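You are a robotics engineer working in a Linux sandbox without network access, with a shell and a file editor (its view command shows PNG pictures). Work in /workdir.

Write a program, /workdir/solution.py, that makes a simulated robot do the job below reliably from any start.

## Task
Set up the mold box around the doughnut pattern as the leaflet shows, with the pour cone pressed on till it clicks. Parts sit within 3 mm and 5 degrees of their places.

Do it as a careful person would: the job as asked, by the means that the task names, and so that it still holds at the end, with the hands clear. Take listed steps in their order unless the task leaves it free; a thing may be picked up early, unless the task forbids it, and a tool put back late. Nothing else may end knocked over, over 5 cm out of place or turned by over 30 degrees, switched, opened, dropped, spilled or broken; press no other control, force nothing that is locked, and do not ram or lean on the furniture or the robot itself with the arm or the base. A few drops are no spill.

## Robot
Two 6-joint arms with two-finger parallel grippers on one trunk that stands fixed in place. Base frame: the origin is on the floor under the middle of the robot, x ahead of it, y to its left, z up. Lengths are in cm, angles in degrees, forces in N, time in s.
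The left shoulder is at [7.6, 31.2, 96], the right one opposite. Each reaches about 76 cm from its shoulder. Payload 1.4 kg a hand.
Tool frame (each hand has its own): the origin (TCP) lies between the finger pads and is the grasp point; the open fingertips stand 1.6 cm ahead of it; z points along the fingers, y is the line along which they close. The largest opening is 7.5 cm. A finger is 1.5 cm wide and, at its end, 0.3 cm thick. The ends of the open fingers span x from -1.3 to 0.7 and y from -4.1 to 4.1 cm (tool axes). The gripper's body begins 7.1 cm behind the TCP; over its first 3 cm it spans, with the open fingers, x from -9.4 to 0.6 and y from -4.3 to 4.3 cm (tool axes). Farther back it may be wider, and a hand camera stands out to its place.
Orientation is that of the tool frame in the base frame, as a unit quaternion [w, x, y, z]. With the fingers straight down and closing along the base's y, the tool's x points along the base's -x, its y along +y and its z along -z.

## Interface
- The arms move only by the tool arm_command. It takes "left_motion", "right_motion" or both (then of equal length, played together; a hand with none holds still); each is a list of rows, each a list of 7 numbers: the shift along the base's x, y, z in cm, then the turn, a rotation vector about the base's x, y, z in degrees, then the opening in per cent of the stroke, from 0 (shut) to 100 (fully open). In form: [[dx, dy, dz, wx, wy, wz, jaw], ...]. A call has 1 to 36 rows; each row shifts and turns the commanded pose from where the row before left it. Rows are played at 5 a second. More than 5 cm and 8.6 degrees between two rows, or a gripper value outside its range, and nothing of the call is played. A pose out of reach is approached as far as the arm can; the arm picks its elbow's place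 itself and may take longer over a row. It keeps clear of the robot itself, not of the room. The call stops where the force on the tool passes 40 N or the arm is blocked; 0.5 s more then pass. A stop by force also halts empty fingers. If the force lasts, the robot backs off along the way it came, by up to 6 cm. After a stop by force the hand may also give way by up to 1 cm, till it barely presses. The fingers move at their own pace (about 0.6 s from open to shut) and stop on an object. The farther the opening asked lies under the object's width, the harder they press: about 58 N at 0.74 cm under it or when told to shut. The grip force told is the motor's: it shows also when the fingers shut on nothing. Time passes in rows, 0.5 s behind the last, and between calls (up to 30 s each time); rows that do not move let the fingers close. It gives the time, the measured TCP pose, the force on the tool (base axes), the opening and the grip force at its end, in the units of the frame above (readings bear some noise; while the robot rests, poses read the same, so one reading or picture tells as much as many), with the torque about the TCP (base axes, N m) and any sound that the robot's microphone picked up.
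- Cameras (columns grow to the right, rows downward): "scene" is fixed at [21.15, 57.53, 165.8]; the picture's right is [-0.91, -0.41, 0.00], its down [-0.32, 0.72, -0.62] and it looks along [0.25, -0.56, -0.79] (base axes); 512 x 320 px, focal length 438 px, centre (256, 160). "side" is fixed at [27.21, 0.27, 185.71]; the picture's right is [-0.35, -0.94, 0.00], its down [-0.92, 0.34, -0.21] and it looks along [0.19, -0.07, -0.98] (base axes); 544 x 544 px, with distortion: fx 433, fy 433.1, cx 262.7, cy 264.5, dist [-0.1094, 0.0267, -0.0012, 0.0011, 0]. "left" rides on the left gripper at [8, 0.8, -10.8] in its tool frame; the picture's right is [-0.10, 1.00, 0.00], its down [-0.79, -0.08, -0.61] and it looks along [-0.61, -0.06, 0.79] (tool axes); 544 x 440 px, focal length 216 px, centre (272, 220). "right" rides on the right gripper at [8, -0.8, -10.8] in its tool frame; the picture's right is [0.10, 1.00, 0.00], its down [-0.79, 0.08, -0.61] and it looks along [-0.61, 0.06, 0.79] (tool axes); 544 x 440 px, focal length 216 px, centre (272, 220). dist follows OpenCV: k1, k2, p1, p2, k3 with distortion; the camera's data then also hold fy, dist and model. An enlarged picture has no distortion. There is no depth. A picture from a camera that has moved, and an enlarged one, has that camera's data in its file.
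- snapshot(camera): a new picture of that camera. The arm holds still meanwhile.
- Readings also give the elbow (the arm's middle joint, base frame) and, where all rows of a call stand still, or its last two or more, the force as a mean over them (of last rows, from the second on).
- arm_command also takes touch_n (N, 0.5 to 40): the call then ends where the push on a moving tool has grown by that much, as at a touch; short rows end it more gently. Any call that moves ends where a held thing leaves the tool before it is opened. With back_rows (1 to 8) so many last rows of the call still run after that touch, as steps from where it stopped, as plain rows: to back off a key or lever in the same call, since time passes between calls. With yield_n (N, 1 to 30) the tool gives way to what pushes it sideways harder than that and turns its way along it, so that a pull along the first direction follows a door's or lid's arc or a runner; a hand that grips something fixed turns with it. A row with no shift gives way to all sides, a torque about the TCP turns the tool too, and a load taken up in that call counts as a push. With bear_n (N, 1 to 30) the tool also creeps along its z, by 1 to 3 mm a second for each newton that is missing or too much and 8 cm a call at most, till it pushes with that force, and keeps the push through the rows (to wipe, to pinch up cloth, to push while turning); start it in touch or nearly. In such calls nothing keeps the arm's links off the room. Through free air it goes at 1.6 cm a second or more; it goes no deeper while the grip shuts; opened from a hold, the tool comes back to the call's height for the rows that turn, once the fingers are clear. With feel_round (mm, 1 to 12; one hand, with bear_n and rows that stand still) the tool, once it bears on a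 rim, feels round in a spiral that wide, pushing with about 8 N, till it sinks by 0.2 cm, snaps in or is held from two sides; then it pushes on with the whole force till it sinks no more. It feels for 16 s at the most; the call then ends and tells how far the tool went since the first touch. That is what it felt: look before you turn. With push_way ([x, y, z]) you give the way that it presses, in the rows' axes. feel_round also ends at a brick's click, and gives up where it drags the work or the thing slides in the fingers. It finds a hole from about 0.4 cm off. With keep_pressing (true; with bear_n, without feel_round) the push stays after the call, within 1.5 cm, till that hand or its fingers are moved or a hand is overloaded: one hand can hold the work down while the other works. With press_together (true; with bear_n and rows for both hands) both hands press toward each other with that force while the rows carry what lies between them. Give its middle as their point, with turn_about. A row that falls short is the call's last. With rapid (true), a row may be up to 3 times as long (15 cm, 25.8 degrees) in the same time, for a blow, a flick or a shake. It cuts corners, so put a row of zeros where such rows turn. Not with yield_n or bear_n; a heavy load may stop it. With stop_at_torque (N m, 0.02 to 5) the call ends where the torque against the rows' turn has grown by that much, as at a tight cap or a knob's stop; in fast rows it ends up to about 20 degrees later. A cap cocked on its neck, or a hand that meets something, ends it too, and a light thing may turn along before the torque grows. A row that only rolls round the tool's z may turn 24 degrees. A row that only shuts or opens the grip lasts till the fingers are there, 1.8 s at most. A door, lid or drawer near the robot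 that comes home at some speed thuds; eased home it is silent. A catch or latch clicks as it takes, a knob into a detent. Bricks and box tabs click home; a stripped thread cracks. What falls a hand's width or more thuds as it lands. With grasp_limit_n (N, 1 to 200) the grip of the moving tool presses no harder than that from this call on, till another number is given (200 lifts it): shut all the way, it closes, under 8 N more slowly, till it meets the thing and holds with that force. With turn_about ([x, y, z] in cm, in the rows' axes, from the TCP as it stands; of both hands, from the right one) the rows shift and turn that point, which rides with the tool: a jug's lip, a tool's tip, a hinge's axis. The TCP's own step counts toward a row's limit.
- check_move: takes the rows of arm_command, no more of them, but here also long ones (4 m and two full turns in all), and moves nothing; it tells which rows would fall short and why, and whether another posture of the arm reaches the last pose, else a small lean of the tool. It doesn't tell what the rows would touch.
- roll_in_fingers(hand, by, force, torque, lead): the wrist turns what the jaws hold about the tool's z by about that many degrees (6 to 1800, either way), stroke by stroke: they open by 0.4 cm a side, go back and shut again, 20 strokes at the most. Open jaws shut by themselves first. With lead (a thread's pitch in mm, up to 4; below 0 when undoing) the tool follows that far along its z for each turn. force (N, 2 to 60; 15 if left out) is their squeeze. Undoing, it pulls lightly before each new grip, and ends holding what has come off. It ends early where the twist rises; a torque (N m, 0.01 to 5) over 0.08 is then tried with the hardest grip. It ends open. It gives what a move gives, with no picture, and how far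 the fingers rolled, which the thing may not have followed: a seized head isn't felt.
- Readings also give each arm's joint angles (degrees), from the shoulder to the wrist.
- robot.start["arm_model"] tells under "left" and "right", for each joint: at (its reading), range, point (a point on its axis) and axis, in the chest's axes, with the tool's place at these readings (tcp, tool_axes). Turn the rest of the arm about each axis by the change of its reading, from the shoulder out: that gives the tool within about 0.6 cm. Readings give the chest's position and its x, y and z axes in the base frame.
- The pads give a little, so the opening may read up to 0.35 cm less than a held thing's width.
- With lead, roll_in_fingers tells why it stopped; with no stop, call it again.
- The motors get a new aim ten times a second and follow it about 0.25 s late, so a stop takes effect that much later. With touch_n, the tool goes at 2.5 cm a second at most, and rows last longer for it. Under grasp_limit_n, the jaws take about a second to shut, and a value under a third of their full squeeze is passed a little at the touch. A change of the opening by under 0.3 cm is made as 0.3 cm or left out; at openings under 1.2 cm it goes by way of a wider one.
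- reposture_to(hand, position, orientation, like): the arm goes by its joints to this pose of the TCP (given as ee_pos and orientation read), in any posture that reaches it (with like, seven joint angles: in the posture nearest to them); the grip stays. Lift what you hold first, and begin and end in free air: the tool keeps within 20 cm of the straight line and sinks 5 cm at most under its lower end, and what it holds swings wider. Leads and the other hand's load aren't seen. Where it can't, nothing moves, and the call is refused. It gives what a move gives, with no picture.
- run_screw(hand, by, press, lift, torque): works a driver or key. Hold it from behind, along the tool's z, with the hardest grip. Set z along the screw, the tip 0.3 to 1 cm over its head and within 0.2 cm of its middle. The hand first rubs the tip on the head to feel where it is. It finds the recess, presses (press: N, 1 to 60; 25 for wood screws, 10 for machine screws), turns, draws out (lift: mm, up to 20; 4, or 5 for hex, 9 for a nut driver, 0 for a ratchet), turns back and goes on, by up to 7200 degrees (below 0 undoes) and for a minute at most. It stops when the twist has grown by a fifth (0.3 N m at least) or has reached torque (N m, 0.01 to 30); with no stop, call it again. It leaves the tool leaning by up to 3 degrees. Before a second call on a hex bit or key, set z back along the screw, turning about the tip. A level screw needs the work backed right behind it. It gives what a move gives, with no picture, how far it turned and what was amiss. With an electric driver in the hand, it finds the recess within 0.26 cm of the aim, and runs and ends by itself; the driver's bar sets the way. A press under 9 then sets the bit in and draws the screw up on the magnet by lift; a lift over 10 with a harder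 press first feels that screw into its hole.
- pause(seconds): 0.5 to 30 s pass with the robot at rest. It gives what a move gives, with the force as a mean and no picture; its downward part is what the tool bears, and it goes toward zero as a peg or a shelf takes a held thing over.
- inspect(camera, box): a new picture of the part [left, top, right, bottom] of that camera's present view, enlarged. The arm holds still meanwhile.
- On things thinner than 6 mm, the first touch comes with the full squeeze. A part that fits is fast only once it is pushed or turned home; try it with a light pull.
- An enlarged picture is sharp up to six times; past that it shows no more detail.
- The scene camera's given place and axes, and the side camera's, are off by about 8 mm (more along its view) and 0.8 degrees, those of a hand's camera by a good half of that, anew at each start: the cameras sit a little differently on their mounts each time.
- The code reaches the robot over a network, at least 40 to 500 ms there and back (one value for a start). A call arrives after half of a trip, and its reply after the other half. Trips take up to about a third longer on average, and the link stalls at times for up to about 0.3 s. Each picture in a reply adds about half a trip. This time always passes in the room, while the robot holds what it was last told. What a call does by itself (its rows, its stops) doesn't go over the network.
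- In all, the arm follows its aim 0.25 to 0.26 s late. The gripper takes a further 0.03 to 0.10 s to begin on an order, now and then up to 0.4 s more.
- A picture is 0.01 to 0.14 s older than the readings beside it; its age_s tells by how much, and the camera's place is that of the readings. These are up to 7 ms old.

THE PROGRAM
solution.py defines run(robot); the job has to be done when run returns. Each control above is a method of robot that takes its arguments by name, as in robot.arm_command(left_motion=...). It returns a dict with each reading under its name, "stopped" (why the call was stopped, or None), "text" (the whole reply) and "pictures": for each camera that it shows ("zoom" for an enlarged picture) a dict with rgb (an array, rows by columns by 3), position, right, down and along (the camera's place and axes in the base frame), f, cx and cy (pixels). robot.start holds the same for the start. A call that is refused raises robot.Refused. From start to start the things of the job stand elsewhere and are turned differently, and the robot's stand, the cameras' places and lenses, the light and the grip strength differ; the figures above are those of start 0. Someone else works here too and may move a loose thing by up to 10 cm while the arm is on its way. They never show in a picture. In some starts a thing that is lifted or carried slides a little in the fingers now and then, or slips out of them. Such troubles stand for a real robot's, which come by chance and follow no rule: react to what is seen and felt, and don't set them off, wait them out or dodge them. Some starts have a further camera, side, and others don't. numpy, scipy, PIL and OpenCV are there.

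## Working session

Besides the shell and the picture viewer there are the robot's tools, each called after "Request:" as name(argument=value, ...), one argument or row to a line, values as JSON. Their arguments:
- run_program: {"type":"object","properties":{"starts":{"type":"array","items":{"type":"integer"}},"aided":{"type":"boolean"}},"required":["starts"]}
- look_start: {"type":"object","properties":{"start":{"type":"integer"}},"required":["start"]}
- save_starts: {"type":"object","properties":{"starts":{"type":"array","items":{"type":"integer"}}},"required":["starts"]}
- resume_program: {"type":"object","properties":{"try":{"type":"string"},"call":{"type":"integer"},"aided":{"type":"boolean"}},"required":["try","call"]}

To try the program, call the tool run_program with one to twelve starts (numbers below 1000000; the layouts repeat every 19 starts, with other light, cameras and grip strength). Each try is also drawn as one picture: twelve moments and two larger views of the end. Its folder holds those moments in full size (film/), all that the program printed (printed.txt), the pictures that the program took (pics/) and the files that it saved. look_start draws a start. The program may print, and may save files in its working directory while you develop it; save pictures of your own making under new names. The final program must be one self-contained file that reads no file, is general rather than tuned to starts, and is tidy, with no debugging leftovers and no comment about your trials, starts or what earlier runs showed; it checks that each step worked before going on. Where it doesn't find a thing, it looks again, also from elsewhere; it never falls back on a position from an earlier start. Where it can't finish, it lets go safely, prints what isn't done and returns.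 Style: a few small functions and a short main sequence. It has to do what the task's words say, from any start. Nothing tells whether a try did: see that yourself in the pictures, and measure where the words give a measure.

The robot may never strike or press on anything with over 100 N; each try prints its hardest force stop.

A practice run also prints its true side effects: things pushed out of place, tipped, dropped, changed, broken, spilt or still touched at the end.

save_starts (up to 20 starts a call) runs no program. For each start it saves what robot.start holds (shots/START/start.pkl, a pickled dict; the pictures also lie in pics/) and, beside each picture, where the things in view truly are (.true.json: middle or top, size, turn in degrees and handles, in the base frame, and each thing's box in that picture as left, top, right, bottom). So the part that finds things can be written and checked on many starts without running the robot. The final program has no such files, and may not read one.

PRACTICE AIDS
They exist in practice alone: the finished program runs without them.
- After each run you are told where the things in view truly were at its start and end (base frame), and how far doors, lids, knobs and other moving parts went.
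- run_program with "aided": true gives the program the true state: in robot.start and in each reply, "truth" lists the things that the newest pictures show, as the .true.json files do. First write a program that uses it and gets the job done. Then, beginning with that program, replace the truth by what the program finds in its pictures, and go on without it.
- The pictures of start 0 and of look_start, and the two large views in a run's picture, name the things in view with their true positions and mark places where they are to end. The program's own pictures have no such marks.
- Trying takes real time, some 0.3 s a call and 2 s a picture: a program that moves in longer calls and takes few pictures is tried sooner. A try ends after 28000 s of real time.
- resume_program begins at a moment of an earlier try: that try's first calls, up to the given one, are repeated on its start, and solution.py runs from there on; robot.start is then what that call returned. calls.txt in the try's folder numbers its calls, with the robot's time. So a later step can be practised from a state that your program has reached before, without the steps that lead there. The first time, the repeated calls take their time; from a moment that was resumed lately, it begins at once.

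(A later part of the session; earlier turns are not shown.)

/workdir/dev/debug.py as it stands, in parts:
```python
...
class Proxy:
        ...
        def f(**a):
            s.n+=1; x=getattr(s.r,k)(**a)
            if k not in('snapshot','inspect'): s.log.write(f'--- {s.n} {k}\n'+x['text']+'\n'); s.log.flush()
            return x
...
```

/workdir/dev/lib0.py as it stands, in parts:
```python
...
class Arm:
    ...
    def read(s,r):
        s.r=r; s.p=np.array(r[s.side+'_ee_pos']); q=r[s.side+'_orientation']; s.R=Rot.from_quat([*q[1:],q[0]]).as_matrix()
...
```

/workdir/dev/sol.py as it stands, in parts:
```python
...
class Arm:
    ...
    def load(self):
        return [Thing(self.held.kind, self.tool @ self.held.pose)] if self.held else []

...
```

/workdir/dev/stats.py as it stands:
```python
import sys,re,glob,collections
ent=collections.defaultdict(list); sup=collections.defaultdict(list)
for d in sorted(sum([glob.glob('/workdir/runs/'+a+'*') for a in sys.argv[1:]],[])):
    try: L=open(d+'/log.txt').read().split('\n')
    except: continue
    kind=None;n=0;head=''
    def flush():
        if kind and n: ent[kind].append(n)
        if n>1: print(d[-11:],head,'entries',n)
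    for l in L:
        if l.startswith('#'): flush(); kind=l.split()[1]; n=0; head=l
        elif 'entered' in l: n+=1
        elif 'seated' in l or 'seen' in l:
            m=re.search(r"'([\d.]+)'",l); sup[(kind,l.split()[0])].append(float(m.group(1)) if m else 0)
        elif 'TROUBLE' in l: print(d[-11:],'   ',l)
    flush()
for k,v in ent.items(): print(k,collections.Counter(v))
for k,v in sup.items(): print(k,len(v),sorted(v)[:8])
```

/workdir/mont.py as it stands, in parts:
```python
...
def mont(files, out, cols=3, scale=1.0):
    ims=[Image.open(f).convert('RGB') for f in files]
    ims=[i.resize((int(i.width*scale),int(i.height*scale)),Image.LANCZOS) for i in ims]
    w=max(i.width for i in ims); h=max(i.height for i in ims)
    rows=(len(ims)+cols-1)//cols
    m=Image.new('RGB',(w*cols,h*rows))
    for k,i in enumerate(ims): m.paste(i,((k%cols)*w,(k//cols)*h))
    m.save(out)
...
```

```bash
cd /workdir/dev; cat debug.py | head -70; cat > t40.py <<'E'
# the pictures just before given calls: t40.py run:call[:count] ...
import sys,glob,os
sys.path.insert(0,'/workdir'); from mont import mont
F=[]
for a in sys.argv[1:]:
    run,n,*c=a.split(':'); n=int(n); c=int(c[0]) if c else 2
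    calls=[l.split() for l in open(f'/workdir/runs/{run}/calls.txt')]
    k=sum(x[-1] in('snapshot','inspect') for x in calls[:n])
    files=sorted(glob.glob(f'/workdir/runs/{run}/pics/*.png'),key=lambda f:int(os.path.basename(f).split('_')[0]))
    files=[f for f in files if not os.path.basename(f).startswith('000')]
    F+=files[k-c:k]
print([f[14:] for f in F]); mont(F,'/workdir/pics/a.png',4,float(os.environ.get('S',.65)))
E
python3 t40.py 061_start96:512 061_start97:295 061_start97:338 061_start99:324 061_start99:746 061_start100:282 061_start100:514 061_start102:507
```

```text
import pickle, time, os
np.set_printoptions(precision=2,suppress=True,linewidth=200)
_fit=fit; DBG={'n':0,'on':True}
def overlay(pic,things,others=()):
    im=np.clip(pic.rgb*130,0,255).astype(np.uint8)
    for k,t in enumerate(things):
        P,N=outline(pic,t,[o for o in others if o is not t])
        for u in pic.project(P): cv2.circle(im,tuple(int(v) for v in np.round(u*16)),10,((255,0,0),(0,255,0))[k%2],-1,cv2.LINE_AA,4)
    return im
def fit(picture,thing,spread,others=(),span=12,pivot=None,riders=()):
    r=_fit(picture,thing,spread,others,span,pivot,riders)
    if DBG['on']:
        DBG['n']+=1; os.makedirs('fits',exist_ok=True); name='fits/%03d_%s'%(DBG['n'],thing.kind)
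        G=[r]+[t.moved(r.pose@inv(thing.pose)) for t in riders]; im=overlay(picture,G,list(others)+G); cv2.putText(im,'%d %s %.2f %d'%(DBG['n'],thing.kind,r.support,r.count),(4,18),0,0.6,(255,255,0),2)
        cv2.imwrite(name+'.jpg',im[...,::-1],[1,92])
        P=thing.pose if pivot is None else pivot
        if DBG.get('all'): print('  fit',DBG['n'],thing.kind,'%.2f'%r.support,int(r.count),'sw %.1f'%r.swell,change(np.eye(4),inv(P)@r.pose@inv(thing.pose)@P))
    return r
def quiet(f):
    def g(*a,**k):
        was=DBG['on']; DBG['on']=False
        try: return f(*a,**k)
        finally: DBG['on']=was
    return g
Bench.survey=quiet(Bench.survey)
def showplan(p):
    c,a,g,s,e=p
    return 'NONE' if a is None else f"{a.side} cost {c:.1f} tilt {180-tilt_of(g):.0f} along {g[0,3]:.1f} heading {yaw_of(s):.0f}>{yaw_of(e):.0f}"
def tail(arm): 
    t=arm.reply['text']; i=t.find('clock'); return t[:i][:300].replace('\n',' ')
class Proxy:
    def __init__(s,r,n=0): s.r=r; s.n=n; s.start=r.start; s.Refused=r.Refused; s.log=open('replies.txt','w')
    def __getattr__(s,k):
        def f(**a):
            s.n+=1; x=getattr(s.r,k)(**a)
            if k not in('snapshot','inspect'): s.log.write(f'--- {s.n} {k}\n'+x['text']+'\n'); s.log.flush()
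            return x
        return f
def checkpoint(b,name,**extra):
    T=lambda L:[(t.kind,t.pose) for t in L]
    d=dict(plate=b.plate.pose,loose=T(b.loose),mounted=T(b.mounted),fixtures=T([b.rack]+b.clutter),vacated=b.vacated,extra=extra,n=b.arms[0].robot.n,
           arms=[{k:((v.kind,v.pose) if k=='held' and v else v) for k,v in a.__dict__.items() if k not in('robot','reply')} for a in b.arms])
    pickle.dump(d,open(f'ck_{name}.pkl','wb')); None
def restore(robot,blob):
    import base64; d=pickle.loads(base64.b64decode(blob)); b=Bench.__new__(Bench); robot.n=d['n']
    b.plate=Thing('plate',d['plate']); b.arms=[]
    for k in('loose','mounted','fixtures'): setattr(b,k,[Thing(*t) for t in d[k]])
    b.rack,*b.clutter=b.fixtures
    b.tried=[]; b.surveys=1; b.vacated=d.get('vacated',[])
    if 'vacated' not in d: b.mounted=[t.moved(b.plate.pose) for t in b.mounted]
    for f in d['arms']:
        a=Arm.__new__(Arm); a.sag=np.zeros(6); a.held=None; a.clicked=False; a.__dict__.update(f); a.robot=robot; a.held=a.held and Thing(*a.held); b.arms.append(a)
    return b,d['extra']
def tail(arm):
    return ' '.join(l for l in arm.reply['text'].split('\n') if not l.startswith(('left','right','chest','clock')))[:330]
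_send=Arm.send; SENDS=[]
def send(s,*a,**k):
    r=_send(s,*a,**k); SENDS.append((s.side,s.base,s.aim,s.reading,s.reply[s.side+'_ft_force'],np.array(s.reply[s.side+'_wrist_torque']),s.reply[s.side+'_joint angles'],s.sag.copy())); pickle.dump(SENDS,open('sends.pkl','wb')); return r
Arm.send=send

_best_fit=best_fit
def best_fit(picture,thing,spread,others,pivot=None):
    was=DBG['on']; DBG['on']=False; r=_best_fit(picture,thing,spread,others,pivot); DBG['on']=was
    DBG['n']+=1; os.makedirs('fits',exist_ok=True); name='fits/%03d_%s'%(DBG['n'],thing.kind)
    im=overlay(picture,[r],others); cv2.putText(im,'%d %s %.2f %d'%(DBG['n'],thing.kind,r.support,r.count),(4,18),0,0.6,(255,255,0),2); cv2.imwrite(name+'.jpg',im[...,::-1],[1,90])
    P=thing.pose if pivot is None else pivot; d=change(np.eye(4),inv(P)@r.pose@inv(thing.pose)@P)
    if DBG.get('all'): print('  bfit',DBG['n'],thing.kind,'held' if pivot is not None else '','%.2f'%r.support,int(r.count),d.round(1))
    pickle.dump((picture.data,picture.camera,picture.data['rgb'][5,5]/picture.rgb[5,5],(thing.kind,thing.pose),spread,[(o.kind,o.pose) for o in others],pivot),open(name+'.pkl','wb'))
    return r
def log(*a):
['061_start96/pics/568_left.png', '061_start96/pics/569_zoom.png', '061_start97/pics/328_zoom.png', '061_start97/pics/339_left.png', '061_start97/pics/384_left.png', '061_start97/pics/385_zoom.png', '061_start99/pics/370_left.png', '061_start99/pics/371_zoom.png', '061_start99/pics/809_left.png', '061_start99/pics/810_zoom.png', '061_start100/pics/326_left.png', '061_start100/pics/327_zoom.png', '061_start100/pics/570_left.png', '061_start100/pics/571_zoom.png', '061_start102/pics/561_left.png', '061_start102/pics/562_zoom.png']
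```

View /workdir/pics/a.png

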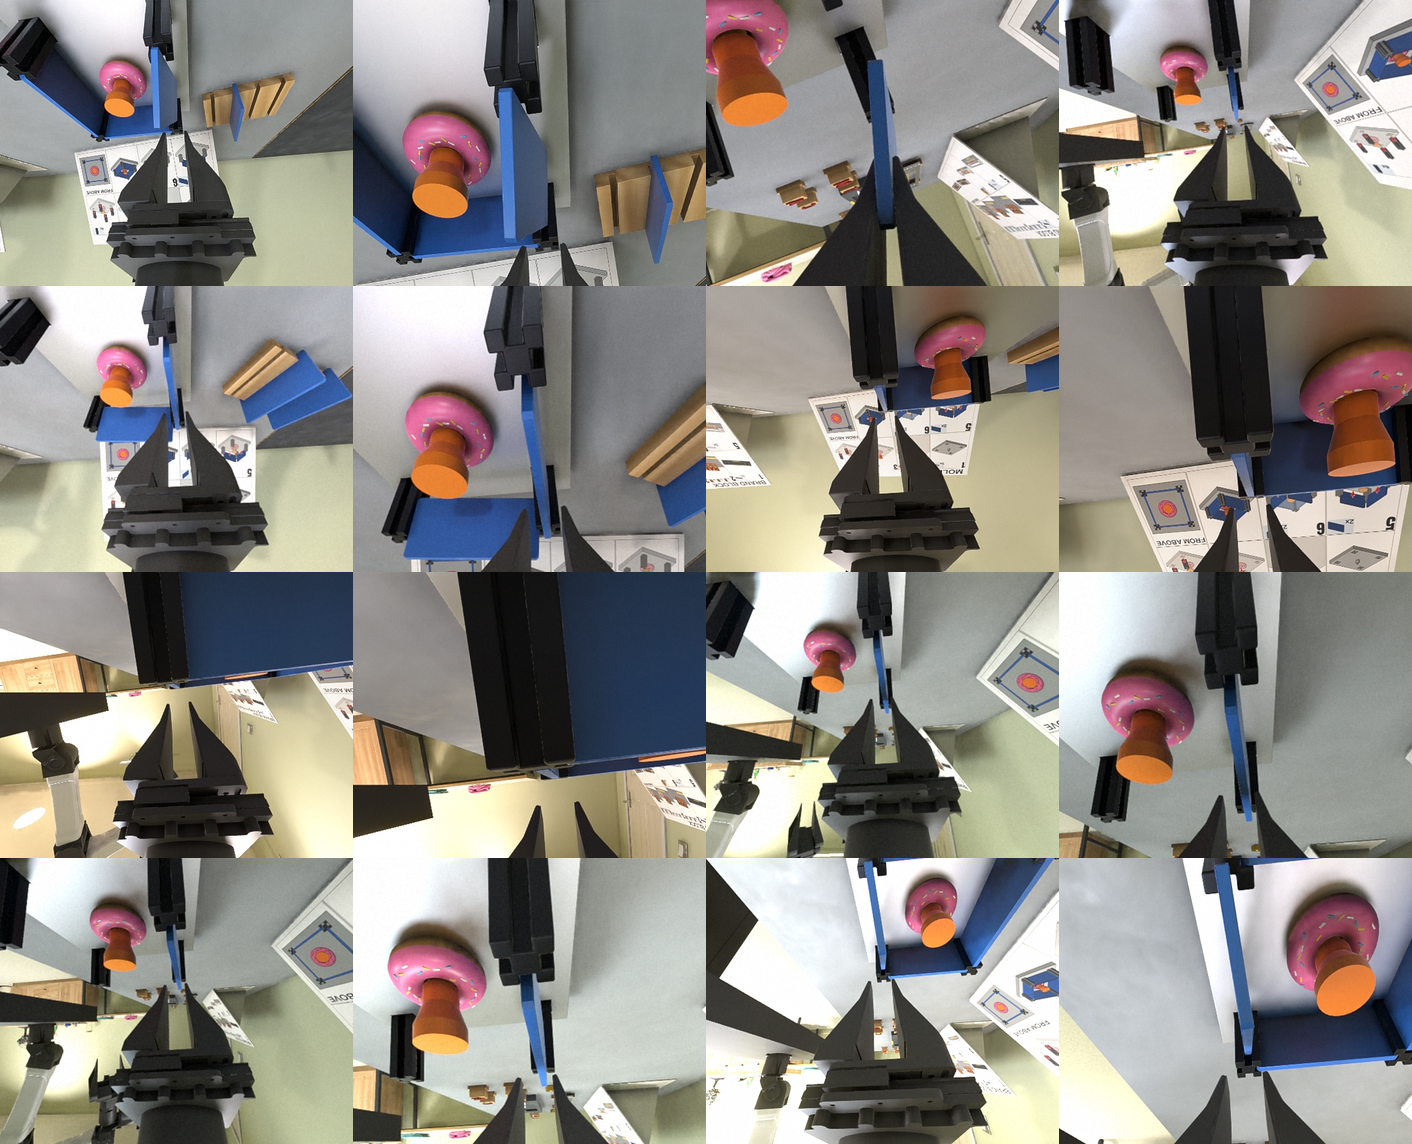

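```bash
cd /workdir/dev; f=../runs/044_start76/solution.py; sed -n '/^def edge_first/,/^# ----/p;/^def lower/,/^def click_home/p;/^def set_in/,/^def check_seated/p' $f; grep -n -A2 '^ASIDES\|^STARTED' $f; cat m10.py; grep -h -B1 -A14 'panel' ../runs/044_start91/log.txt | grep 'panel\|entered\|letgo' | head -30
```

```text
def edge_first(side, rest):
    """Stages that rub one lower edge of a panel into the slots, then right it to a lean of rest."""
    def leaning(lean, inset, depth):
        return pose([0, side * (0.31 - inset), HEIGHT["panel"] - depth],
                    -X * side * lean) @ pose(-Y * side * PANEL_THICKNESS / 2)

    return [(0, leaning(17, 0.4, -0.6), (0, 0, 0)),
            (5, leaning(17, 0.4, 0.1), (0, 0, -0.3)),
            (5, leaning(17, 0.4, 0.2), (0, 0, -2.2)),
            (12, leaning(17, 0, 0.2), (0, 1.2 * side, -2.8)),
            (8, leaning(17, 0.4, 0.2), (0, -0.6 * side, -3)),
            (12, leaning(17, 0, 0.3), (0, 1.4 * side, -3.2)),
            (14, leaning(rest, 0.06, 0.55), (0, 0.4 * side, -3.5))]


def entries(kind):
    """Ways into a seat: (cost, stages of rows, pose in the seat's frame and push, pose to let go at).

    A panel whose slots are almost out of reach is let go while it still leans toward the hand.
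    """
    if kind == "post":
        return [(0 if i > 0 else 4, corner_first(i, j), np.eye(4)) for i, j in CORNERS]
    if kind == "panel":
        return [(0, edge_first(side, 0), np.eye(4)) for side in (1, -1)] + [
            (1 + rest / 3, edge_first(side, rest), edge_first(side, rest)[-1][1] @ pose(-Z * 5 / rest))
            for side in (1, -1) for rest in (4, 8, 12)]
    return [(0, [(0, pose(Z * (3.2 if kind == "doughnut" else 1.4)), (0, 0, 0)),
                 (12, pose(Z * 0.4), (0, 0, 0))], np.eye(4))]


# ---------------------------------------------------------------- planning grasps
def lower(arm, stage, goal, force):
    """Lowers the held part from a stage to a pose, step by step; tells whether it has followed."""
    for frame in between(stage[1], goal, int(norm(change(stage[1], goal)[:3]) / 1.3) + 1):
        arm.guide(stage, stage := (7, frame, -Z * force))
        if arm.load[0].place[2] > frame[2, 3] + 0.7:
            return False
    return True


def click_home(arm, seat):
def set_in(bench, arm, seat, stages, last):
    """Brings the held part into its seat and lets go of it; each new attempt is a little aside."""
    kind, aside = arm.held.kind, np.zeros(3)
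    above = raised(seat @ stages[0][1], 1.3)
    arm.travel(raised(arm.carrying(above), 2) @ pose(-3 * Z))
    picture = arm.look()
    if not (bench.align(arm, picture) or bench.align(arm, picture, 0.9)):
        raise Trouble("the base plate is not where it was")
    for steps in (0, 1, 0, -1, 2, -2):
        take_aim(bench, arm, above)
        arm.clicked = False
        stage = enter(arm, seat @ pose(steps * aside), stages)
        offset = offset_from(arm, seat)
        if ((np.abs(offset) < STARTED[kind]).all() and lower(arm, stage, seat @ last, PUSH[kind])
                and (kind != "cone" or click_home(arm, seat))):
            return let_go(arm)
        aside = aside if aside.any() else -np.sign(offset) * [0.2, 0.1, 0]
        arm.move(raised(arm.tool, max(1.2, above[2, 3] - arm.load[0].place[2] - 1)), pace=0.5)
    raise Trouble("the %s did not go in" % kind)


def check_seated(bench, arm, part):
1204:STARTED = {"doughnut": (0.55, 0.55, 1.6), "cone": (0.5, 0.5, 0.75),      # offsets from the seat of a
1205-           "post": (0.5, 0.5, 0.9), "panel": (0.8, 0.5, 5.2)}            # part that has found its way in
1206-RESTS = {"doughnut": [(0.9, 0 * Y, [0])],        # ways to rest on the table: middle's height, turn, yaws
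def edge3(side, rest, end):
    def leaning(lean, inset, depth, pitch, along):
        corner = np.array([end * 5.25, side * PANEL_THICKNESS / 2, 0])
        return (pose([end * (5.25 + along), side * (0.31 - inset), HEIGHT["panel"] - depth], -X * side * lean)
                @ pose(turn=Y * end * pitch) @ pose(-corner))
    return [(0, leaning(17, 0.4, -0.6, 4, -0.25), (0, 0, 0)),
            (5, leaning(17, 0.4, 0.1, 4, -0.25), (0, 0, -0.3)),
            (5, leaning(17, 0.4, 0.2, 4, -0.25), (0, 0, -2.2)),
            (12, leaning(17, 0, 0.25, 4, -0.25), (0, 1.2 * side, -2.8)),
            (8, leaning(17, 0.1, 0.25, 3, 0.3), (1.5 * end, 0.6 * side, -2.8)),
            (10, leaning(17, 0.4, 0.2, 0, 0.3), (1.5 * end, -0.6 * side, -3)),
            (12, leaning(17, 0, 0.3, -0.5, 0.2), (1 * end, 1.4 * side, -3.2)),
            (14, leaning(rest, 0.06, 0.55, 0, 0), (0, 0.4 * side, -3.5))]
def true_off(arm,seat,b):
    r=arm.robot.snapshot(camera=arm.side); P=[t for t in r['truth'] if t['name']=='mold panel']
    if not P: return None
    t=max(P,key=lambda t:t['centre'][2]); return '%s %s %s'%(t['centre'],t['yaw'],t['tilt'])
def set_in(bench, arm, seat, stages, last):
    kind=arm.held.kind
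    side=1 if stages[0][1][1,2]>0 else -1
    above = raised(seat @ stages[0][1], 1.3)
    arm.travel(raised(arm.carrying(above), 2) @ pose(-3 * Z))
    picture = arm.look(); bench.align(arm, picture)
    for dx in (0,0.25,-0.25,0.5,-0.5,0):
      for name,S in (('old',edge_first(side,round(tilt_of(last)))),('e+',edge3(side,round(tilt_of(last)),1))):
        take_aim(bench, arm, above)
        stage = enter(arm, seat @ pose(X*dx), S)
        o=offset_from(arm, seat); t1=true_off(arm,seat,bench)
        print(name,dx,o.round(2),t1,arm.reply[arm.side+'_ft_force'][2])
        arm.move(raised(arm.tool, max(1.2, above[2, 3] - arm.load[0].place[2] - 1)), pace=0.5)
    raise SystemExit
#254 panel l2.6 t50 a0 h-34>-88 [47. 30.]>[57. 11.]
  entered [-0.37 -0.05  4.44] True
  letgo z 76.22
#289 panel l0.6 t25 a0 h-34>2 [49. 33.]>[52.  5.]
  entered [-0.15  0.25  4.74] True
  entered [-0.29  0.19  4.69] True
  letgo z 76.07
#338 panel l0.6 t25 a0 h-34>2 [51. 36.]>[51. 17.]
  entered [0.18 0.29 5.22] False
  entered [-0.2   0.14  5.2 ] False
  entered [-0.1   0.38  5.27] False
  entered [-0.4   0.09  4.83] True
  entered [-0.12  0.15  5.27] False
  entered [0.09 0.05 5.13] True
TROUBLE 426 the panel did not go in
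  letgo z 75.15
#519 panel l0.7 t15 a0 h-37>3 [47. 31.]>[51. 17.]
  entered [0.03 0.21 4.97] True
  entered [-0.37  0.02  4.54] True
  letgo z 76.07
#569 panel l0.8 t25 a0 h-37>-87 [53. 39.]>[45. 10.]
  entered [-0.1  -0.26  4.89] True
  letgo z 76.30
```

```bash
cd /workdir; f=$(ls shots/*/pics/*left*.true.json | head -1); python3 -c "
import json;d=json.load(open('$f'));d=d if isinstance(d,list) else list(d.values())[0]
for t in d[:40]:
    if 'panel' in str(t) or 'post' in str(t): print(t)
" | head -3; ls runs | grep -v '^061' | tail -32 | tr '\n' ' '; for r in runs/04[5-8]*; do echo $r; head -14 $r/printed.txt; done
```

```text
043_start72 043_start73 043_start74 043_start75 044_start76 044_start77 044_start78 044_start79 044_start81 044_start82 044_start84 044_start86 044_start88 044_start89 044_start91 044_start92 045_start91 046_start91 047_start79 048_start92 049_start79 050_start81 051_start84 052_start72 053_start79 054_start88 055_start88 056_start82 057_start82 058_start72 059_start72 060_start72 runs/045_start91
old 0 bel [0.06 6.42 9.69] true (array([52.9, 17.1, 86.4]), 0.0, 17) | after [0.17 0.16 5.2 ] (array([52.7, 16.9, 84.7]), 1.0, 2) [1.7, -0.1, 7.5]
new 0 bel [-0.35  6.64 10.34] true (array([52.4, 17.3, 87. ]), 1.0, 17) | after [-0.21  0.13  5.06] (array([52.3, 16.6, 84.7]), 1.0, 1) [0.9, -1.0, 10.8]
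old 0.25 bel [-0.2   6.54 10.33] true (array([52.6, 17.2, 87. ]), 1.0, 17) | after [-0.15  0.18  4.88] (array([52.4, 16.7, 84.3]), 1.0, 2) [1.3, -0.2, 1.4]
new 0.25 bel [-0.28  6.39 10.34] true (array([52.5, 17.1, 87. ]), 1.0, 18) | after [-0.09  0.17  4.63] (array([52.4, 16.7, 83.8]), 0.0, 2) [-1.4, 1.4, -0.6]
old -0.25 bel [-0.38  6.38 10.13] true (array([52.5, 17. , 86.7]), 1.0, 18) | after [-0.43  0.24  5.27] (array([52.2, 16.9, 84.6]), 0.0, 1) [-2.8, 1.2, 8.0]
new -0.25 bel [-0.19  6.61 10.05] true (array([52.7, 17.2, 86.6]), 1.0, 17) | after [-0.26  0.1   4.76] (array([52.3, 16.8, 84. ]), 1.0, 2) [2.4, -0.6, 0.8]
old 0.5 bel [-0.36  6.47 10.35] true (array([52.5, 17.1, 86.9]), 1.0, 18) | after [0.07 0.04 4.64] (array([52.7, 16.7, 83.9]), 1.0, 0) [-2.1, 0.8, 0.4]
new 0.5 bel [-0.25  6.62 10.32] true (array([52.6, 17.3, 86.8]), 1.0, 17) | after [0.68 0.17 5.12] (array([53.3, 16.8, 84.5]), 1.0, 2) [-4.3, 1.3, 3.2]
old -0.5 bel [-0.14  6.5  10.36] true (array([52.7, 17.1, 86.9]), 1.0, 18) | after [-0.78  0.04  5.26] (array([51.8, 16.6, 84.6]), 0.0, 1) [-2.8, 0.2, 6.1]
new -0.5 bel [-0.48  6.47 10.13] true (array([52.4, 17.1, 86.7]), 0.0, 17) | after [-0.9   0.21  5.22] (array([51.8, 16.8, 84.6]), 0.0, 0) [-3.4, 1.2, 6.7]
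old 0 bel [-0.19  6.56 10.23] true (array([52.7, 17.2, 86.8]), 1.0, 17) | after [-0.28  0.22  5.27] (array([52.3, 16.8, 84.7]), 0.0, 1) [0.1, 0.1, 8.4]
new 0 bel [-0.41  6.45 10.24] true (array([52.4, 17.1, 86.8]), 1.0, 17) | after [-0.24  0.04  4.78] (array([52.4, 16.7, 84. ]), 1.0, 1) [0.9, 0.0, 0.4]
plate [51.45 10.7  76.2 ] 2.2858224136659775
dev stop
runs/046_start91
old 0 [-0.17  0.11  5.19] [52.4, 16.7, 84.7] 0.0 1 6.8
e+ 0 [0.22 0.22 4.95] [52.8, 16.8, 84.4] 0.0 2 -0.1
e- 0 [-0.17  0.06  4.63] [52.4, 16.6, 84.0] 1.0 1 0.5
old 0.25 [-0.13  0.29  5.18] [52.4, 16.9, 84.7] 0.0 1 7.2
e+ 0.25 [0.31 0.34 4.98] [52.8, 16.9, 84.4] 1.0 2 0.7
e- 0.25 [-0.41  0.25  5.15] [52.2, 16.8, 84.7] 0.0 0 7.2
old -0.25 [-0.49  0.04  5.2 ] [52.1, 16.7, 84.6] 1.0 1 2.3
e+ -0.25 [-0.21  0.15  4.92] [52.3, 16.7, 84.3] 1.0 2 1.2
e- -0.25 [-1.    0.06  5.04] [51.6, 16.6, 84.5] 0.0 1 9.7
old 0.5 [0.39 0.07 5.03] [53.0, 16.7, 84.5] 1.0 2 5.2
e+ 0.5 [0.52 0.13 4.95] [53.1, 16.7, 84.4] 1.0 2 3.3
e- 0.5 [-0.04  0.33  5.13] [52.5, 16.8, 84.6] 1.0 1 8.2
old -0.5 [-0.77  0.05  5.11] [51.8, 16.7, 84.6] 1.0 1 11.4
e+ -0.5 [-0.25  0.16  4.88] [52.4, 16.8, 84.2] 1.0 1 0.8
runs/047_start79
old 0 [-0.32 -0.03  5.27] [47.4, 6.4, 84.5] 0.0 1 9.2
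e+ 0 [-0.33  0.12  4.87] [47.5, 6.6, 84.0] 0.0 2 -0.6
old 0.25 [-0.26  0.18  4.74] [47.5, 6.5, 83.7] 0.0 1 0.7
e+ 0.25 [-0.28  0.18  4.87] [47.6, 6.6, 83.9] 0.0 2 0.4
old -0.25 [-0.43  0.18  4.95] [47.4, 6.6, 84.0] 0.0 0 0.9
e+ -0.25 [-0.43  0.12  4.84] [47.5, 6.7, 83.9] 0.0 1 -0.1
old 0.5 [ 0.92 -0.21  5.49] [48.8, 6.2, 84.1] 0.0 7 8.8
e+ 0.5 [ 0.72 -0.23  5.53] [48.5, 6.1, 84.6] 0.0 1 12.0
old -0.5 [-0.57 -0.36  5.46] [47.3, 6.1, 84.5] 0.0 1 9.9
e+ -0.5 [-0.46  0.17  4.86] [47.4, 6.7, 83.8] 0.0 0 -0.4
old 0 [ 0.54 -0.13  5.48] [48.4, 6.2, 84.5] 0.0 2 7.9
e+ 0 [-0.07  0.55  5.15] [47.8, 7.2, 84.3] 0.0 4 6.5
dev stop
runs/048_start92
old 0 [0.27 0.54 5.64] [54.1, 0.4, 84.6] -90.0 3 12.0
e+ 0 [-0.04  0.11  5.17] [53.7, 0.7, 84.2] -90.0 5 8.4
old 0.25 [ 0.06 -0.04  4.8 ] [53.4, 0.6, 83.4] -90.0 5 1.4
e+ 0.25 [ 0.25 -0.03  5.18] [53.5, 0.5, 83.9] -90.0 8 6.4
old -0.25 [-0.33 -0.09  4.82] [53.4, 0.6, 83.3] -90.0 6 0.3
e+ -0.25 [-0.31 -0.21  4.94] [53.4, 0.7, 83.5] -90.0 5 1.2
old 0.5 [0.3  0.8  4.77] [54.5, 0.1, 83.3] -89.0 6 0.5
e+ 0.5 [0.31 0.84 4.84] [54.5, 0.1, 83.4] -89.0 6 1.6
old -0.5 [-0.25  0.53  5.62] [54.1, 0.7, 84.3] -90.0 4 7.6
e+ -0.5 [-0.36 -0.18  4.89] [53.4, 0.7, 83.4] -91.0 4 1.9
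old 0 [0.1  0.23 5.58] [53.9, 0.4, 84.3] -90.0 4 8.5
e+ 0 [-0.18 -0.25  4.81] [53.4, 0.6, 83.3] -90.0 5 1.9
dev stopTraceback (most recent call last):
  File "<string>", line 3, in <module>
    for t in d[:40]:
             ~^^^^^
TypeError: 'float' object is not subscriptable
```

```bash
cd /workdir/dev; grep -A200 -m1 ' panel ' ../runs/043_start73/log.txt | grep -v 'seen\|take_aim 0.12 \[\|align sighting' | cut -c1-110 | head -24; python3 stats.py 043 042 041 040 | grep 'panel.*entries\|panel Counter\|TROUBLE.*panel'
```

```text
#334 panel l2.4 t40 a-1 h14>-87 [53. 29.]>[52.  3.]
    align set_in 0.3 [-0.1  0.2 -0.1  0.2  0.   0.2]
  entered [-0.39 -0.38  4.82] True
  seated None
TROUBLE 369 the panel is not in its seat
survey 3 6 []
#450 panel l4.2 t40 a-1 h14>-87 [54. 25.]>[53.  3.]
    align set_in 0.3 [-0.1  0.3 -0.1  0.4 -0.   0.3]
    align take_aim 0.12 False
    align take_aim 0.4 [-0.3 -0.2 -0.2 -0.1 -0.   0.4]
  entered [-0.31 -0.15  4.56] True
  seated (array([1.27, 0.12, 0.12]), '0.74')
TROUBLE 486 the panel is not in its seat
040_start50 #467 panel l0.6 t30 a0 h-28>-1 [55. 18.]>[48. -4.] entries 2
043_start57 #558 panel l0.6 t25 a0 h-21>-88 [57. 33.]>[46.  7.] entries 5
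043_start68 #279 panel l0.5 t25 a0 h-26>-1 [38. 34.]>[48. 17.] entries 2
043_start73     TROUBLE 369 the panel is not in its seat
043_start73     TROUBLE 486 the panel is not in its seat
panel Counter({1: 31, 2: 2, 5: 1})
```

```bash
cd /workdir/dev; cat > t41.py <<'E'
import re,sys,glob
for d in sorted(sum([glob.glob('/workdir/runs/'+a+'*') for a in sys.argv[1:]],[])):
    t=open(d+'/replies.txt').read().split('--- ')[1:]; R=[]
    for b in t:
        g=lambda k:eval(re.search(k+r': (.*)',b).group(1))
        R.append((int(b.split()[0]),{S:(g(S+'_ee_pos'),g(S+'_finger_gap'),g(S+'_gripper_force'),g(S+'_ft_force')) for S in('left','right')}))
    for i in range(8,len(R)):
        for S in('left','right'):
            a,b=R[i-1][1][S],R[i][1][S]
            if .1<a[1]<.6 and b[1]>1.2 and a[2]>10:
                print(d[-7:],R[i][0],S[0],' '.join('%.1f/%+.0f'%(r[1][S][0][2]-a[0][2],r[1][S][3][2]) for r in R[i-8:i-1]))
E
python3 t41.py 043_start7 044_start7 044_start8 061_start96 061_start97 061_start100 061_start102
```

```text
start73 366 l 1.1/-0 0.7/-2 1.1/+0 1.0/+0 -0.3/-2 0.1/+6 -0.0/+11
start73 483 l 0.5/+0 0.2/-0 0.3/+0 0.1/-1 -0.4/+3 -0.8/+0 -0.0/+15
start74 402 r 2.0/+1 1.8/-0 2.0/-0 2.0/-1 0.9/-1 0.4/+0 -0.2/+0
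start74 433 l 5.8/-1 4.8/-1 4.5/+1 3.3/-1 2.4/-0 0.7/-0 -0.1/+4
start74 468 l 6.0/+0 4.9/+0 4.7/-0 3.5/-1 2.3/+0 1.0/-1 -0.1/-1
start74 502 l 5.6/+0 4.5/-1 4.6/-0 3.5/+0 2.3/-0 0.9/-0 -0.0/+4
start75 300 r 1.2/+2 1.0/-1 1.6/-0 1.1/-1 0.2/-1 -0.1/+3 -0.1/+4
start75 333 r 5.9/-0 4.7/-0 4.4/-2 3.5/-1 2.3/+0 1.0/+0 -0.1/+3
start75 369 l 5.9/-1 5.3/-0 4.7/-1 3.4/-1 2.4/-1 1.3/-1 -0.0/+1
start75 406 r 5.9/-0 4.7/-1 4.6/-0 3.6/-1 2.4/-1 1.0/-1 -0.1/+1
start76 497 l 2.3/+1 1.8/-1 2.1/-1 1.9/-2 1.0/-1 0.7/-0 -0.2/-1
start76 529 l 5.5/-1 4.7/-1 4.4/-0 3.1/-1 1.9/-0 0.9/+0 -0.2/+2
start76 560 l 5.5/-0 4.4/-1 4.2/+1 3.2/-0 1.9/-1 0.7/-1 -0.1/+9
start76 593 l 5.5/+0 4.6/-0 4.5/-1 3.3/+0 2.0/-0 1.0/-0 -0.1/+4
start77 361 l 5.9/-1 5.0/-1 4.6/-0 3.7/-1 2.1/-2 1.1/-0 -0.1/+0
start77 398 l 5.8/-0 5.0/-1 4.7/-1 3.5/+0 2.3/-0 1.2/+1 -0.1/-0
start77 432 l 5.8/-0 4.9/-2 4.8/-0 3.8/-0 2.4/-1 1.2/-1 -0.1/-0
start77 466 l 5.8/-1 4.9/-2 4.7/-0 3.7/-1 2.4/-0 1.2/-1 -0.1/+2
start78 279 l 2.4/+1 2.0/-1 2.3/-1 2.7/+0 1.3/-0 0.9/+1 -0.0/-1
start78 315 l 5.6/+0 4.6/-2 4.4/+1 3.2/-1 2.1/-0 0.6/-1 -0.1/+1
start78 350 l 5.5/-1 4.5/+0 4.3/+1 3.3/-0 2.1/+0 1.0/+0 -0.2/+0
start78 463 l 5.6/+0 4.5/-0 4.5/-1 3.4/-0 2.2/-1 0.9/-0 -0.2/+2
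start79 285 l 6.4/+0 5.2/-1 4.6/-1 3.6/+1 2.5/+1 1.2/-0 -0.1/+0
start79 332 l 6.3/+1 5.3/+1 4.9/+0 3.8/-1 2.5/-0 1.0/-1 -0.0/+2
start79 368 l 5.9/-0 4.9/-0 4.8/-0 3.2/-2 2.1/+0 1.0/-1 -0.2/+0
start79 401 l 6.1/-1 5.2/+1 4.6/+0 3.4/-0 2.1/-0 0.8/+0 -0.1/+5
start81 266 l 6.3/-1 5.2/-3 4.6/-2 3.5/-1 2.4/-0 0.9/-1 -0.1/-0
start81 302 l 6.0/-1 5.3/-1 4.6/-1 3.4/-2 2.0/+0 0.8/-1 -0.2/+4
start81 336 l 6.1/-0 5.1/-0 4.6/-0 3.6/-0 2.1/-0 1.1/+0 -0.2/+0
start81 367 l 6.4/-0 5.4/-0 4.6/+0 3.4/+1 2.3/-1 1.0/+0 -0.2/+4
start82 315 r 2.2/+0 1.0/+1 0.5/-0 1.0/-1 -0.1/+0 -0.5/-0 -0.5/+4
start82 348 r 5.8/-1 4.9/-1 4.2/+0 3.2/-1 2.1/+1 0.9/-0 -0.1/+3
start82 383 l 6.1/-0 5.1/-1 4.7/+1 3.5/-1 2.5/-0 0.9/-1 -0.0/-0
start82 416 l 5.9/+1 4.9/-1 4.4/-0 3.3/-1 1.8/-1 0.8/+1 -0.1/+4
start84 302 l 6.2/-2 5.1/-1 4.8/-0 3.9/-1 2.6/+0 1.1/-0 0.1/+0
start84 338 l 6.0/+0 4.8/+0 4.6/+2 3.3/-1 2.1/+1 0.7/-1 -0.2/+3
start84 374 l 5.9/-0 4.9/+0 4.5/+0 3.2/+0 1.9/+0 0.5/-1 -0.2/+4
start84 410 l 6.0/+1 4.9/-2 4.6/-0 3.4/-0 2.0/+0 0.8/+1 -0.2/+0
start86 286 l 6.2/-1 5.0/-1 4.4/-0 3.5/-1 1.9/-2 0.9/-1 -0.3/+0
start86 320 l 6.2/-0 5.0/-2 4.6/+1 3.6/-0 2.3/+0 1.2/-0 -0.0/+1
start86 353 l 6.1/-1 5.1/-2 4.6/-0 3.7/-1 2.0/-1 0.9/-0 -0.1/+5
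start86 388 l 6.0/+1 5.1/-2 4.5/+0 3.5/-1 2.2/+0 1.0/-1 -0.2/+2
start88 268 l 5.7/-0 4.8/-1 4.3/-0 3.4/-0 2.1/+0 0.8/-0 -0.2/+3
start88 302 l 5.8/-1 4.8/-1 4.8/+1 3.5/-1 2.3/-0 1.1/+0 -0.0/+0
start88 334 l 5.7/-0 4.7/-1 4.4/-1 3.3/-1 2.2/+0 1.0/-1 -0.1/+2
start88 366 l 6.0/+0 4.9/-1 4.7/+0 3.6/-1 2.2/-1 1.0/+0 -0.1/+4
start89 308 l 6.4/+0 5.1/-2 4.3/-0 3.4/-1 2.3/-0 1.2/-0 -0.1/+0
start89 344 l 6.7/-1 5.3/+0 4.4/-0 3.4/-0 2.1/-1 1.2/-1 -0.1/+1
start89 379 l 6.3/-1 5.1/-1 4.6/+0 3.4/-1 2.2/+0 1.0/-0 -0.0/+4
start89 411 l 6.3/-1 5.1/-0 4.7/+0 3.5/+1 2.3/+0 1.0/-1 -0.0/+5
tart100 279 l 5.7/+0 4.4/-2 3.5/-2 2.3/+0 1.2/+1 0.4/+5 -0.2/+15
tart100 388 l 1.5/+6 1.5/+9 1.2/+3 1.3/-0 1.5/-0 0.4/-1 -0.1/+8
tart100 511 l 5.7/+1 4.4/-0 3.5/+0 2.4/-0 1.3/+1 0.3/+3 -0.3/+11
tart100 629 r 6.7/-1 5.5/+2 4.4/+1 3.5/-1 2.3/-1 1.5/+6 -0.0/+2
tart100 677 l 6.7/+0 5.5/+3 4.4/+2 3.1/+1 2.0/-1 0.7/-1 -0.1/+5
tart100 714 l 6.5/-1 5.6/+0 4.8/-0 3.7/+0 2.3/+0 1.1/-1 -0.1/+6
tart100 761 l 6.8/-1 5.6/-1 4.8/-1 3.7/+1 2.4/+0 1.1/+0 -0.1/+1
tart102 374 l 6.1/-2 5.2/-2 4.5/-1 3.5/-1 2.0/-1 0.9/-0 -0.2/-1
tart102 406 l 6.2/-0 5.2/+3 4.8/+2 3.6/-1 2.3/-1 1.1/+0 -0.1/+3
tart102 448 l 6.2/-1 5.0/-1 4.5/+1 3.4/-0 2.1/+0 0.8/+0 -0.1/+3
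tart102 504 l 3.7/-1 3.8/-0 2.7/+2 2.3/+4 1.5/+8 0.3/+11 -0.3/+23
tart102 618 r 6.2/-1 4.7/-1 4.4/+2 3.2/-0 2.0/+0 0.8/-1 -0.1/+7
start96 419 l 6.1/-0 5.0/+4 4.5/-1 3.5/-0 2.1/-1 0.8/-1 -0.1/+3
start96 476 l 6.2/-0 5.0/+0 4.4/+0 3.5/+0 2.2/-1 0.9/-0 -0.1/+2
start96 509 l 3.5/+1 3.6/-1 2.4/+6 2.2/+6 1.4/+11 0.3/+14 -0.3/+26
start96 627 l 2.6/-1 1.5/-0 1.4/-0 1.3/-1 0.1/+1 0.0/+6 -0.1/+8
start96 663 l 6.2/-0 5.1/-0 4.7/+0 3.5/+1 2.4/+1 1.1/+1 -0.1/+6
start97 293 l 3.2/+1 3.2/-1 2.8/-0 3.1/+1 1.7/+4 1.2/+2 -0.1/-0
start97 335 l 4.8/-0 3.8/-0 3.6/+0 2.4/-0 1.2/-1 0.4/+6 -0.3/+14
```

```bash
cd /workdir/dev; ls; wc -l src/*; cat build.sh; cat src/60_planning.py
```

```text
base.py
blob.py
build.sh
cal.pkl
ck.sh
debug.py
ed.py
kin.py
lib0.py
log0.pkl
m1.py
m10.py
m11.py
m12.py
m13.py
m2.py
m3.py
m4.py
m5.py
m6.py
m7.py
m8.py
m9.py
m_survey.py
off.py
p1.py
rep.py
sol.py
sol_old.py
src
src_ctx4
stats.py
t1.py
t10.py
t11.py
t12.py
t13.py
t14.py
t15.py
t16.py
t17.py
t18.py
t19.py
t2.py
t20.py
t21.py
t22.py
t23.py
t24.py
t25.py
t26.py
t27.py
t28.py
t29.py
t3.py
t30.py
t31.py
t32.py
t33.py
t34.py
t35.py
t36.py
t37.py
t38.py
t39.py
t4.py
t40.py
t41.py
t5.py
t6.py
t7.py
t8.py
t9.py
vis0.py
   90 src/10_geometry.py
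  130 src/20_shapes.py
  219 src/30_vision.py
  230 src/40_arm.py
  217 src/50_finding.py
  159 src/60_planning.py
  208 src/70_bench.py
  281 src/80_handling.py
   42 src/90_main.py
 1576 total
#!/bin/bash
# usage: build.sh [extra files appended for development]
cd /workdir/dev; cat src/*.py "$@" > /workdir/solution.py; cat src/*.py > sol.py; python3 -m py_compile /workdir/solution.py
# ---------------------------------------------------------------- ways into the seats

Plan = namedtuple("Plan", "cost arm grip start goal stages last")
STRAIGHT = [(0, [], np.eye(4))]                  # the way to a place in the open
RACK_SLOTS = [pose([0, RACK_PITCH * k, RACK_FLOOR]) for k in (-1.5, -0.5, 0.5, 1.5)]


def seats(kind):
    """Where parts of a kind belong, in the plate's frame."""
    if kind == "post":
        return [pose([SOCKET_OFFSET * i, SOCKET_OFFSET * j, -SOCKET_DEPTH]) for i, j in CORNERS]
    if kind == "panel":
        return [pose(turn=Z * angle) @ pose(Y * SOCKET_OFFSET) for angle in (0, 90, 180, 270)]
    return [pose(Z * (PIN_SHOULDER if kind == "cone" else 0))]


def corner_first(i, j):
    """Stages that dip one corner of a post into its socket, slide it home and right the post."""
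    def leaning(lean, inset, depth):
        corner = np.array([i, j, 0])
        return pose(corner * (1.03 - inset) + Z * (SOCKET_DEPTH - depth),
                    np.cross(Z, corner) * lean) @ pose(-corner)

    down = 5 if i > 0 else 1.5
    return [(0, leaning(11, 0.35, -0.7), (0, 0, 0)),
            (6, leaning(11, 0.35, 0.4), (0, 0, -1.5)),
            (6, leaning(11, 0.3, 0.45), (0, 2.5 * j, -2)),
            (6, leaning(11, 0, 0.5), (2 * i, 2 * j, -down)),
            (12, leaning(0, 0, 0.6), (2 * i, 2 * j, -0.9 * down))]


def edge_first(side, rest):
    """Stages that rub a panel's lower edge into the slots, far end first, and right it to a lean.

    The far end pushes its post outward, so that the near end finds room.
    """
    def leaning(lean, inset, depth, dip, along):
        corner = np.array([5.25, side * PANEL_THICKNESS / 2, 0])
        return (pose([corner[0] + along, side * (0.31 - inset), HEIGHT["panel"] - depth],
                     -X * side * lean) @ pose(turn=Y * dip) @ pose(-corner))

    return [(0, leaning(17, 0.4, -0.6, 4, -0.25), (0, 0, 0)),
            (5, leaning(17, 0.4, 0.1, 4, -0.25), (0, 0, -0.3)),
            (5, leaning(17, 0.4, 0.2, 4, -0.25), (0, 0, -2.2)),
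            (12, leaning(17, 0, 0.25, 4, -0.25), (0, 1.2 * side, -2.8)),
            (8, leaning(17, 0.1, 0.25, 3, 0.3), (1.5, 0.6 * side, -2.8)),
            (10, leaning(17, 0.4, 0.2, 0, 0.3), (1.5, -0.6 * side, -3)),
            (12, leaning(17, 0, 0.3, -0.5, 0.2), (1, 1.4 * side, -3.2)),
            (14, leaning(rest, 0.06, 0.55, 0, 0), (0, 0.4 * side, -3.5))]


def entries(kind):
    """Ways into a seat: (cost, stages of rows, pose in the seat's frame and push, pose to let go at).

    A panel whose slots are almost out of reach is let go while it still leans toward the hand.
    """
    if kind == "post":
        return [(0 if i > 0 else 4, corner_first(i, j), np.eye(4)) for i, j in CORNERS]
    if kind == "panel":
        return [(0, edge_first(side, 0), np.eye(4)) for side in (1, -1)] + [
            (1 + rest / 3, edge_first(side, rest), edge_first(side, rest)[-1][1] @ pose(-Z * 5 / rest))
            for side in (1, -1) for rest in (4, 8, 12)]
    return [(0, [(0, pose(Z * (3.2 if kind == "doughnut" else 1.4)), (0, 0, 0)),
                 (12, pose(Z * 0.4), (0, 0, 0))], np.eye(4))]


# ---------------------------------------------------------------- planning grasps

def clearance(points, obstacles):
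    points = points[points[:, 2] < max(points[:, 2].min() + 0.1, TABLE + 10)]
    gaps = [points[:, 2].min() - TABLE, 2]
    for thing in obstacles:
        near = points[norm(points[:, :2] - thing.middle[:2], axis=1) < thing.radius + 2]
        if len(near):
            gaps.append(thing.distance(near).min())
    return min(gaps)


def grip_at(point, tilt, bite):
    """A tool pose whose fingers hold a point that lies bite cm ahead of the TCP."""
    return tool_pose(point, 0, tilt) @ pose(-Z * bite)


def grips(kind, rough=False):
    """Ways to hold a part: (cost, tool pose in the part's frame).

    Those with an added cost are for a part that lies on its side. Rough ones only serve to shift it.
    """
    height, bite, best = {"doughnut": (1.0, 1.15, 20), "cone": (2.9, 0.6, 20),
                          "post": (5.2, 0.0, 50), "panel": (4.4, 0.0, 25)}[kind]
    ways = [(abs(tilt - best) / 30 + abs(along) / 4, grip_at([along, 0, height], tilt, bite))
            for tilt in range(10, 75, 5)
            for along in ((-3.6, -2.4, -1.2, 0, 1.2) if kind == "panel" else (0,))]
    if kind == "post":
        ways += [(1, grip_at(Z * height, tilt, 1.0)) for tilt in range(55, 75, 5) for height in (5.2, 5.8)]
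    if kind == "post" and rough:
        ways += [(1, grip_at(Z * 3.5, tilt, 1.0)) for tilt in (90, 100, 110, 120, 128, 135)]
        ways += [(2, pose(turn=Z * yaw) @ grip_at(Z * 5.2, tilt, 0.6))
                 for tilt in range(40, 70, 5) for yaw in (30, 45, 60)]
    if kind == "doughnut" and rough:
        ways += [(1, grip_at(Z * 0.85, tilt, 1.0)) for tilt in (135, 140, 145, 150, 210, 215, 220)]
    if kind == "cone" and rough:
        ways += [(1, grip_at(Z * height, tilt, 0.7)) for tilt in range(50, 320, 10)
                 for height in (0.7, 2.9)]
        ways += [(2, pose(Z * 1.8, X * 90) @ grip_at(0 * Z, 0, 0.7))]
    if kind == "panel":
        ways += [(2 + abs(tilt) / 20, pose([along, 0, HEIGHT[kind] / 2], X * roll)
                  @ grip_at(0 * Z, tilt, 1.2 + 0.01 * abs(tilt)))
                 for tilt in range(-30, 40, 10) for along in (-2, 0, 2) for roll in (90, -90)]
    return ways


def turned(kind, frame, flips):
    """The poses of a part that can't be told apart from this one."""
    step = {"post": 90, "panel": 180}.get(kind, 15)
    frames = [frame]
    if flips and kind in ("post", "panel"):
        frames.append(frame @ pose(Z * HEIGHT[kind], Y * 180))
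    return [each @ pose(turn=Z * angle) for each in frames for angle in range(0, 360, step)]


def strain(arm, tools, opening, obstacles):
    """How awkward it is for the arm to take all these poses; infinite if it can't."""
    if tools[0][2, 2] > 0.3 or arm.slack(tools[0]) < 0.2:
        return np.inf
    slack = min(arm.slack(tool) for tool in tools + [backed(tools[-1], 2)])
    if slack < 0.2:
        return np.inf
    room = min(clearance(apply(tool, hand_points(opening)), obstacles) for tool in tools)
    twist = np.abs(arm.angles(tools[0])[0][4:]).sum() / 200
    return twist + 2.5 * ramp(slack, 3, 0) ** 2 + 3 * ramp(room, 1.3, 0) ** 2 if room > 0.1 else np.inf


def stances(holds, kind, frame, ways, obstacles, skews=(0,)):
    """For each hold (arm, cost, grip), the best (cost, part's pose, stages, last pose) at a place.

    With skews, the fingers may come at an angle and turn the part straight as they shut.
    """
    table, middle = [], Thing(kind, frame).middle
    frames = [(abs(skew) / 12, each) for skew in skews
              for each in turned(kind, pose(middle, Z * skew) @ pose(-middle) @ frame, ways is STRAIGHT)]
    for arm, cost, grip in holds:
        opening = width(Thing(kind, inv(grip))) + (1.8 if ways is STRAIGHT else 1)
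        rated = []
        for (skew, seat), (extra, stages, last) in itertools.product(frames, ways):
            tools = [seat @ each @ grip for each in [last] + [stage[1] for stage in stages[1::-1]]]
            effort = strain(arm, tools, opening + skew, obstacles)
            rated.append((cost / 2 + skew + extra + effort, seat, stages, last))
        table.append(min(rated, key=lambda stance: stance[0]))
    return table


def best_transfer(holds, takings, settings):
    """The cheapest plan from the tables of stances at its two ends."""
    return min((Plan(taking[0] + setting[0], arm, grip, taking[1], *setting[1:])
                for (arm, _, grip), taking, setting in zip(holds, takings, settings)),
               key=lambda plan: plan.cost)
```

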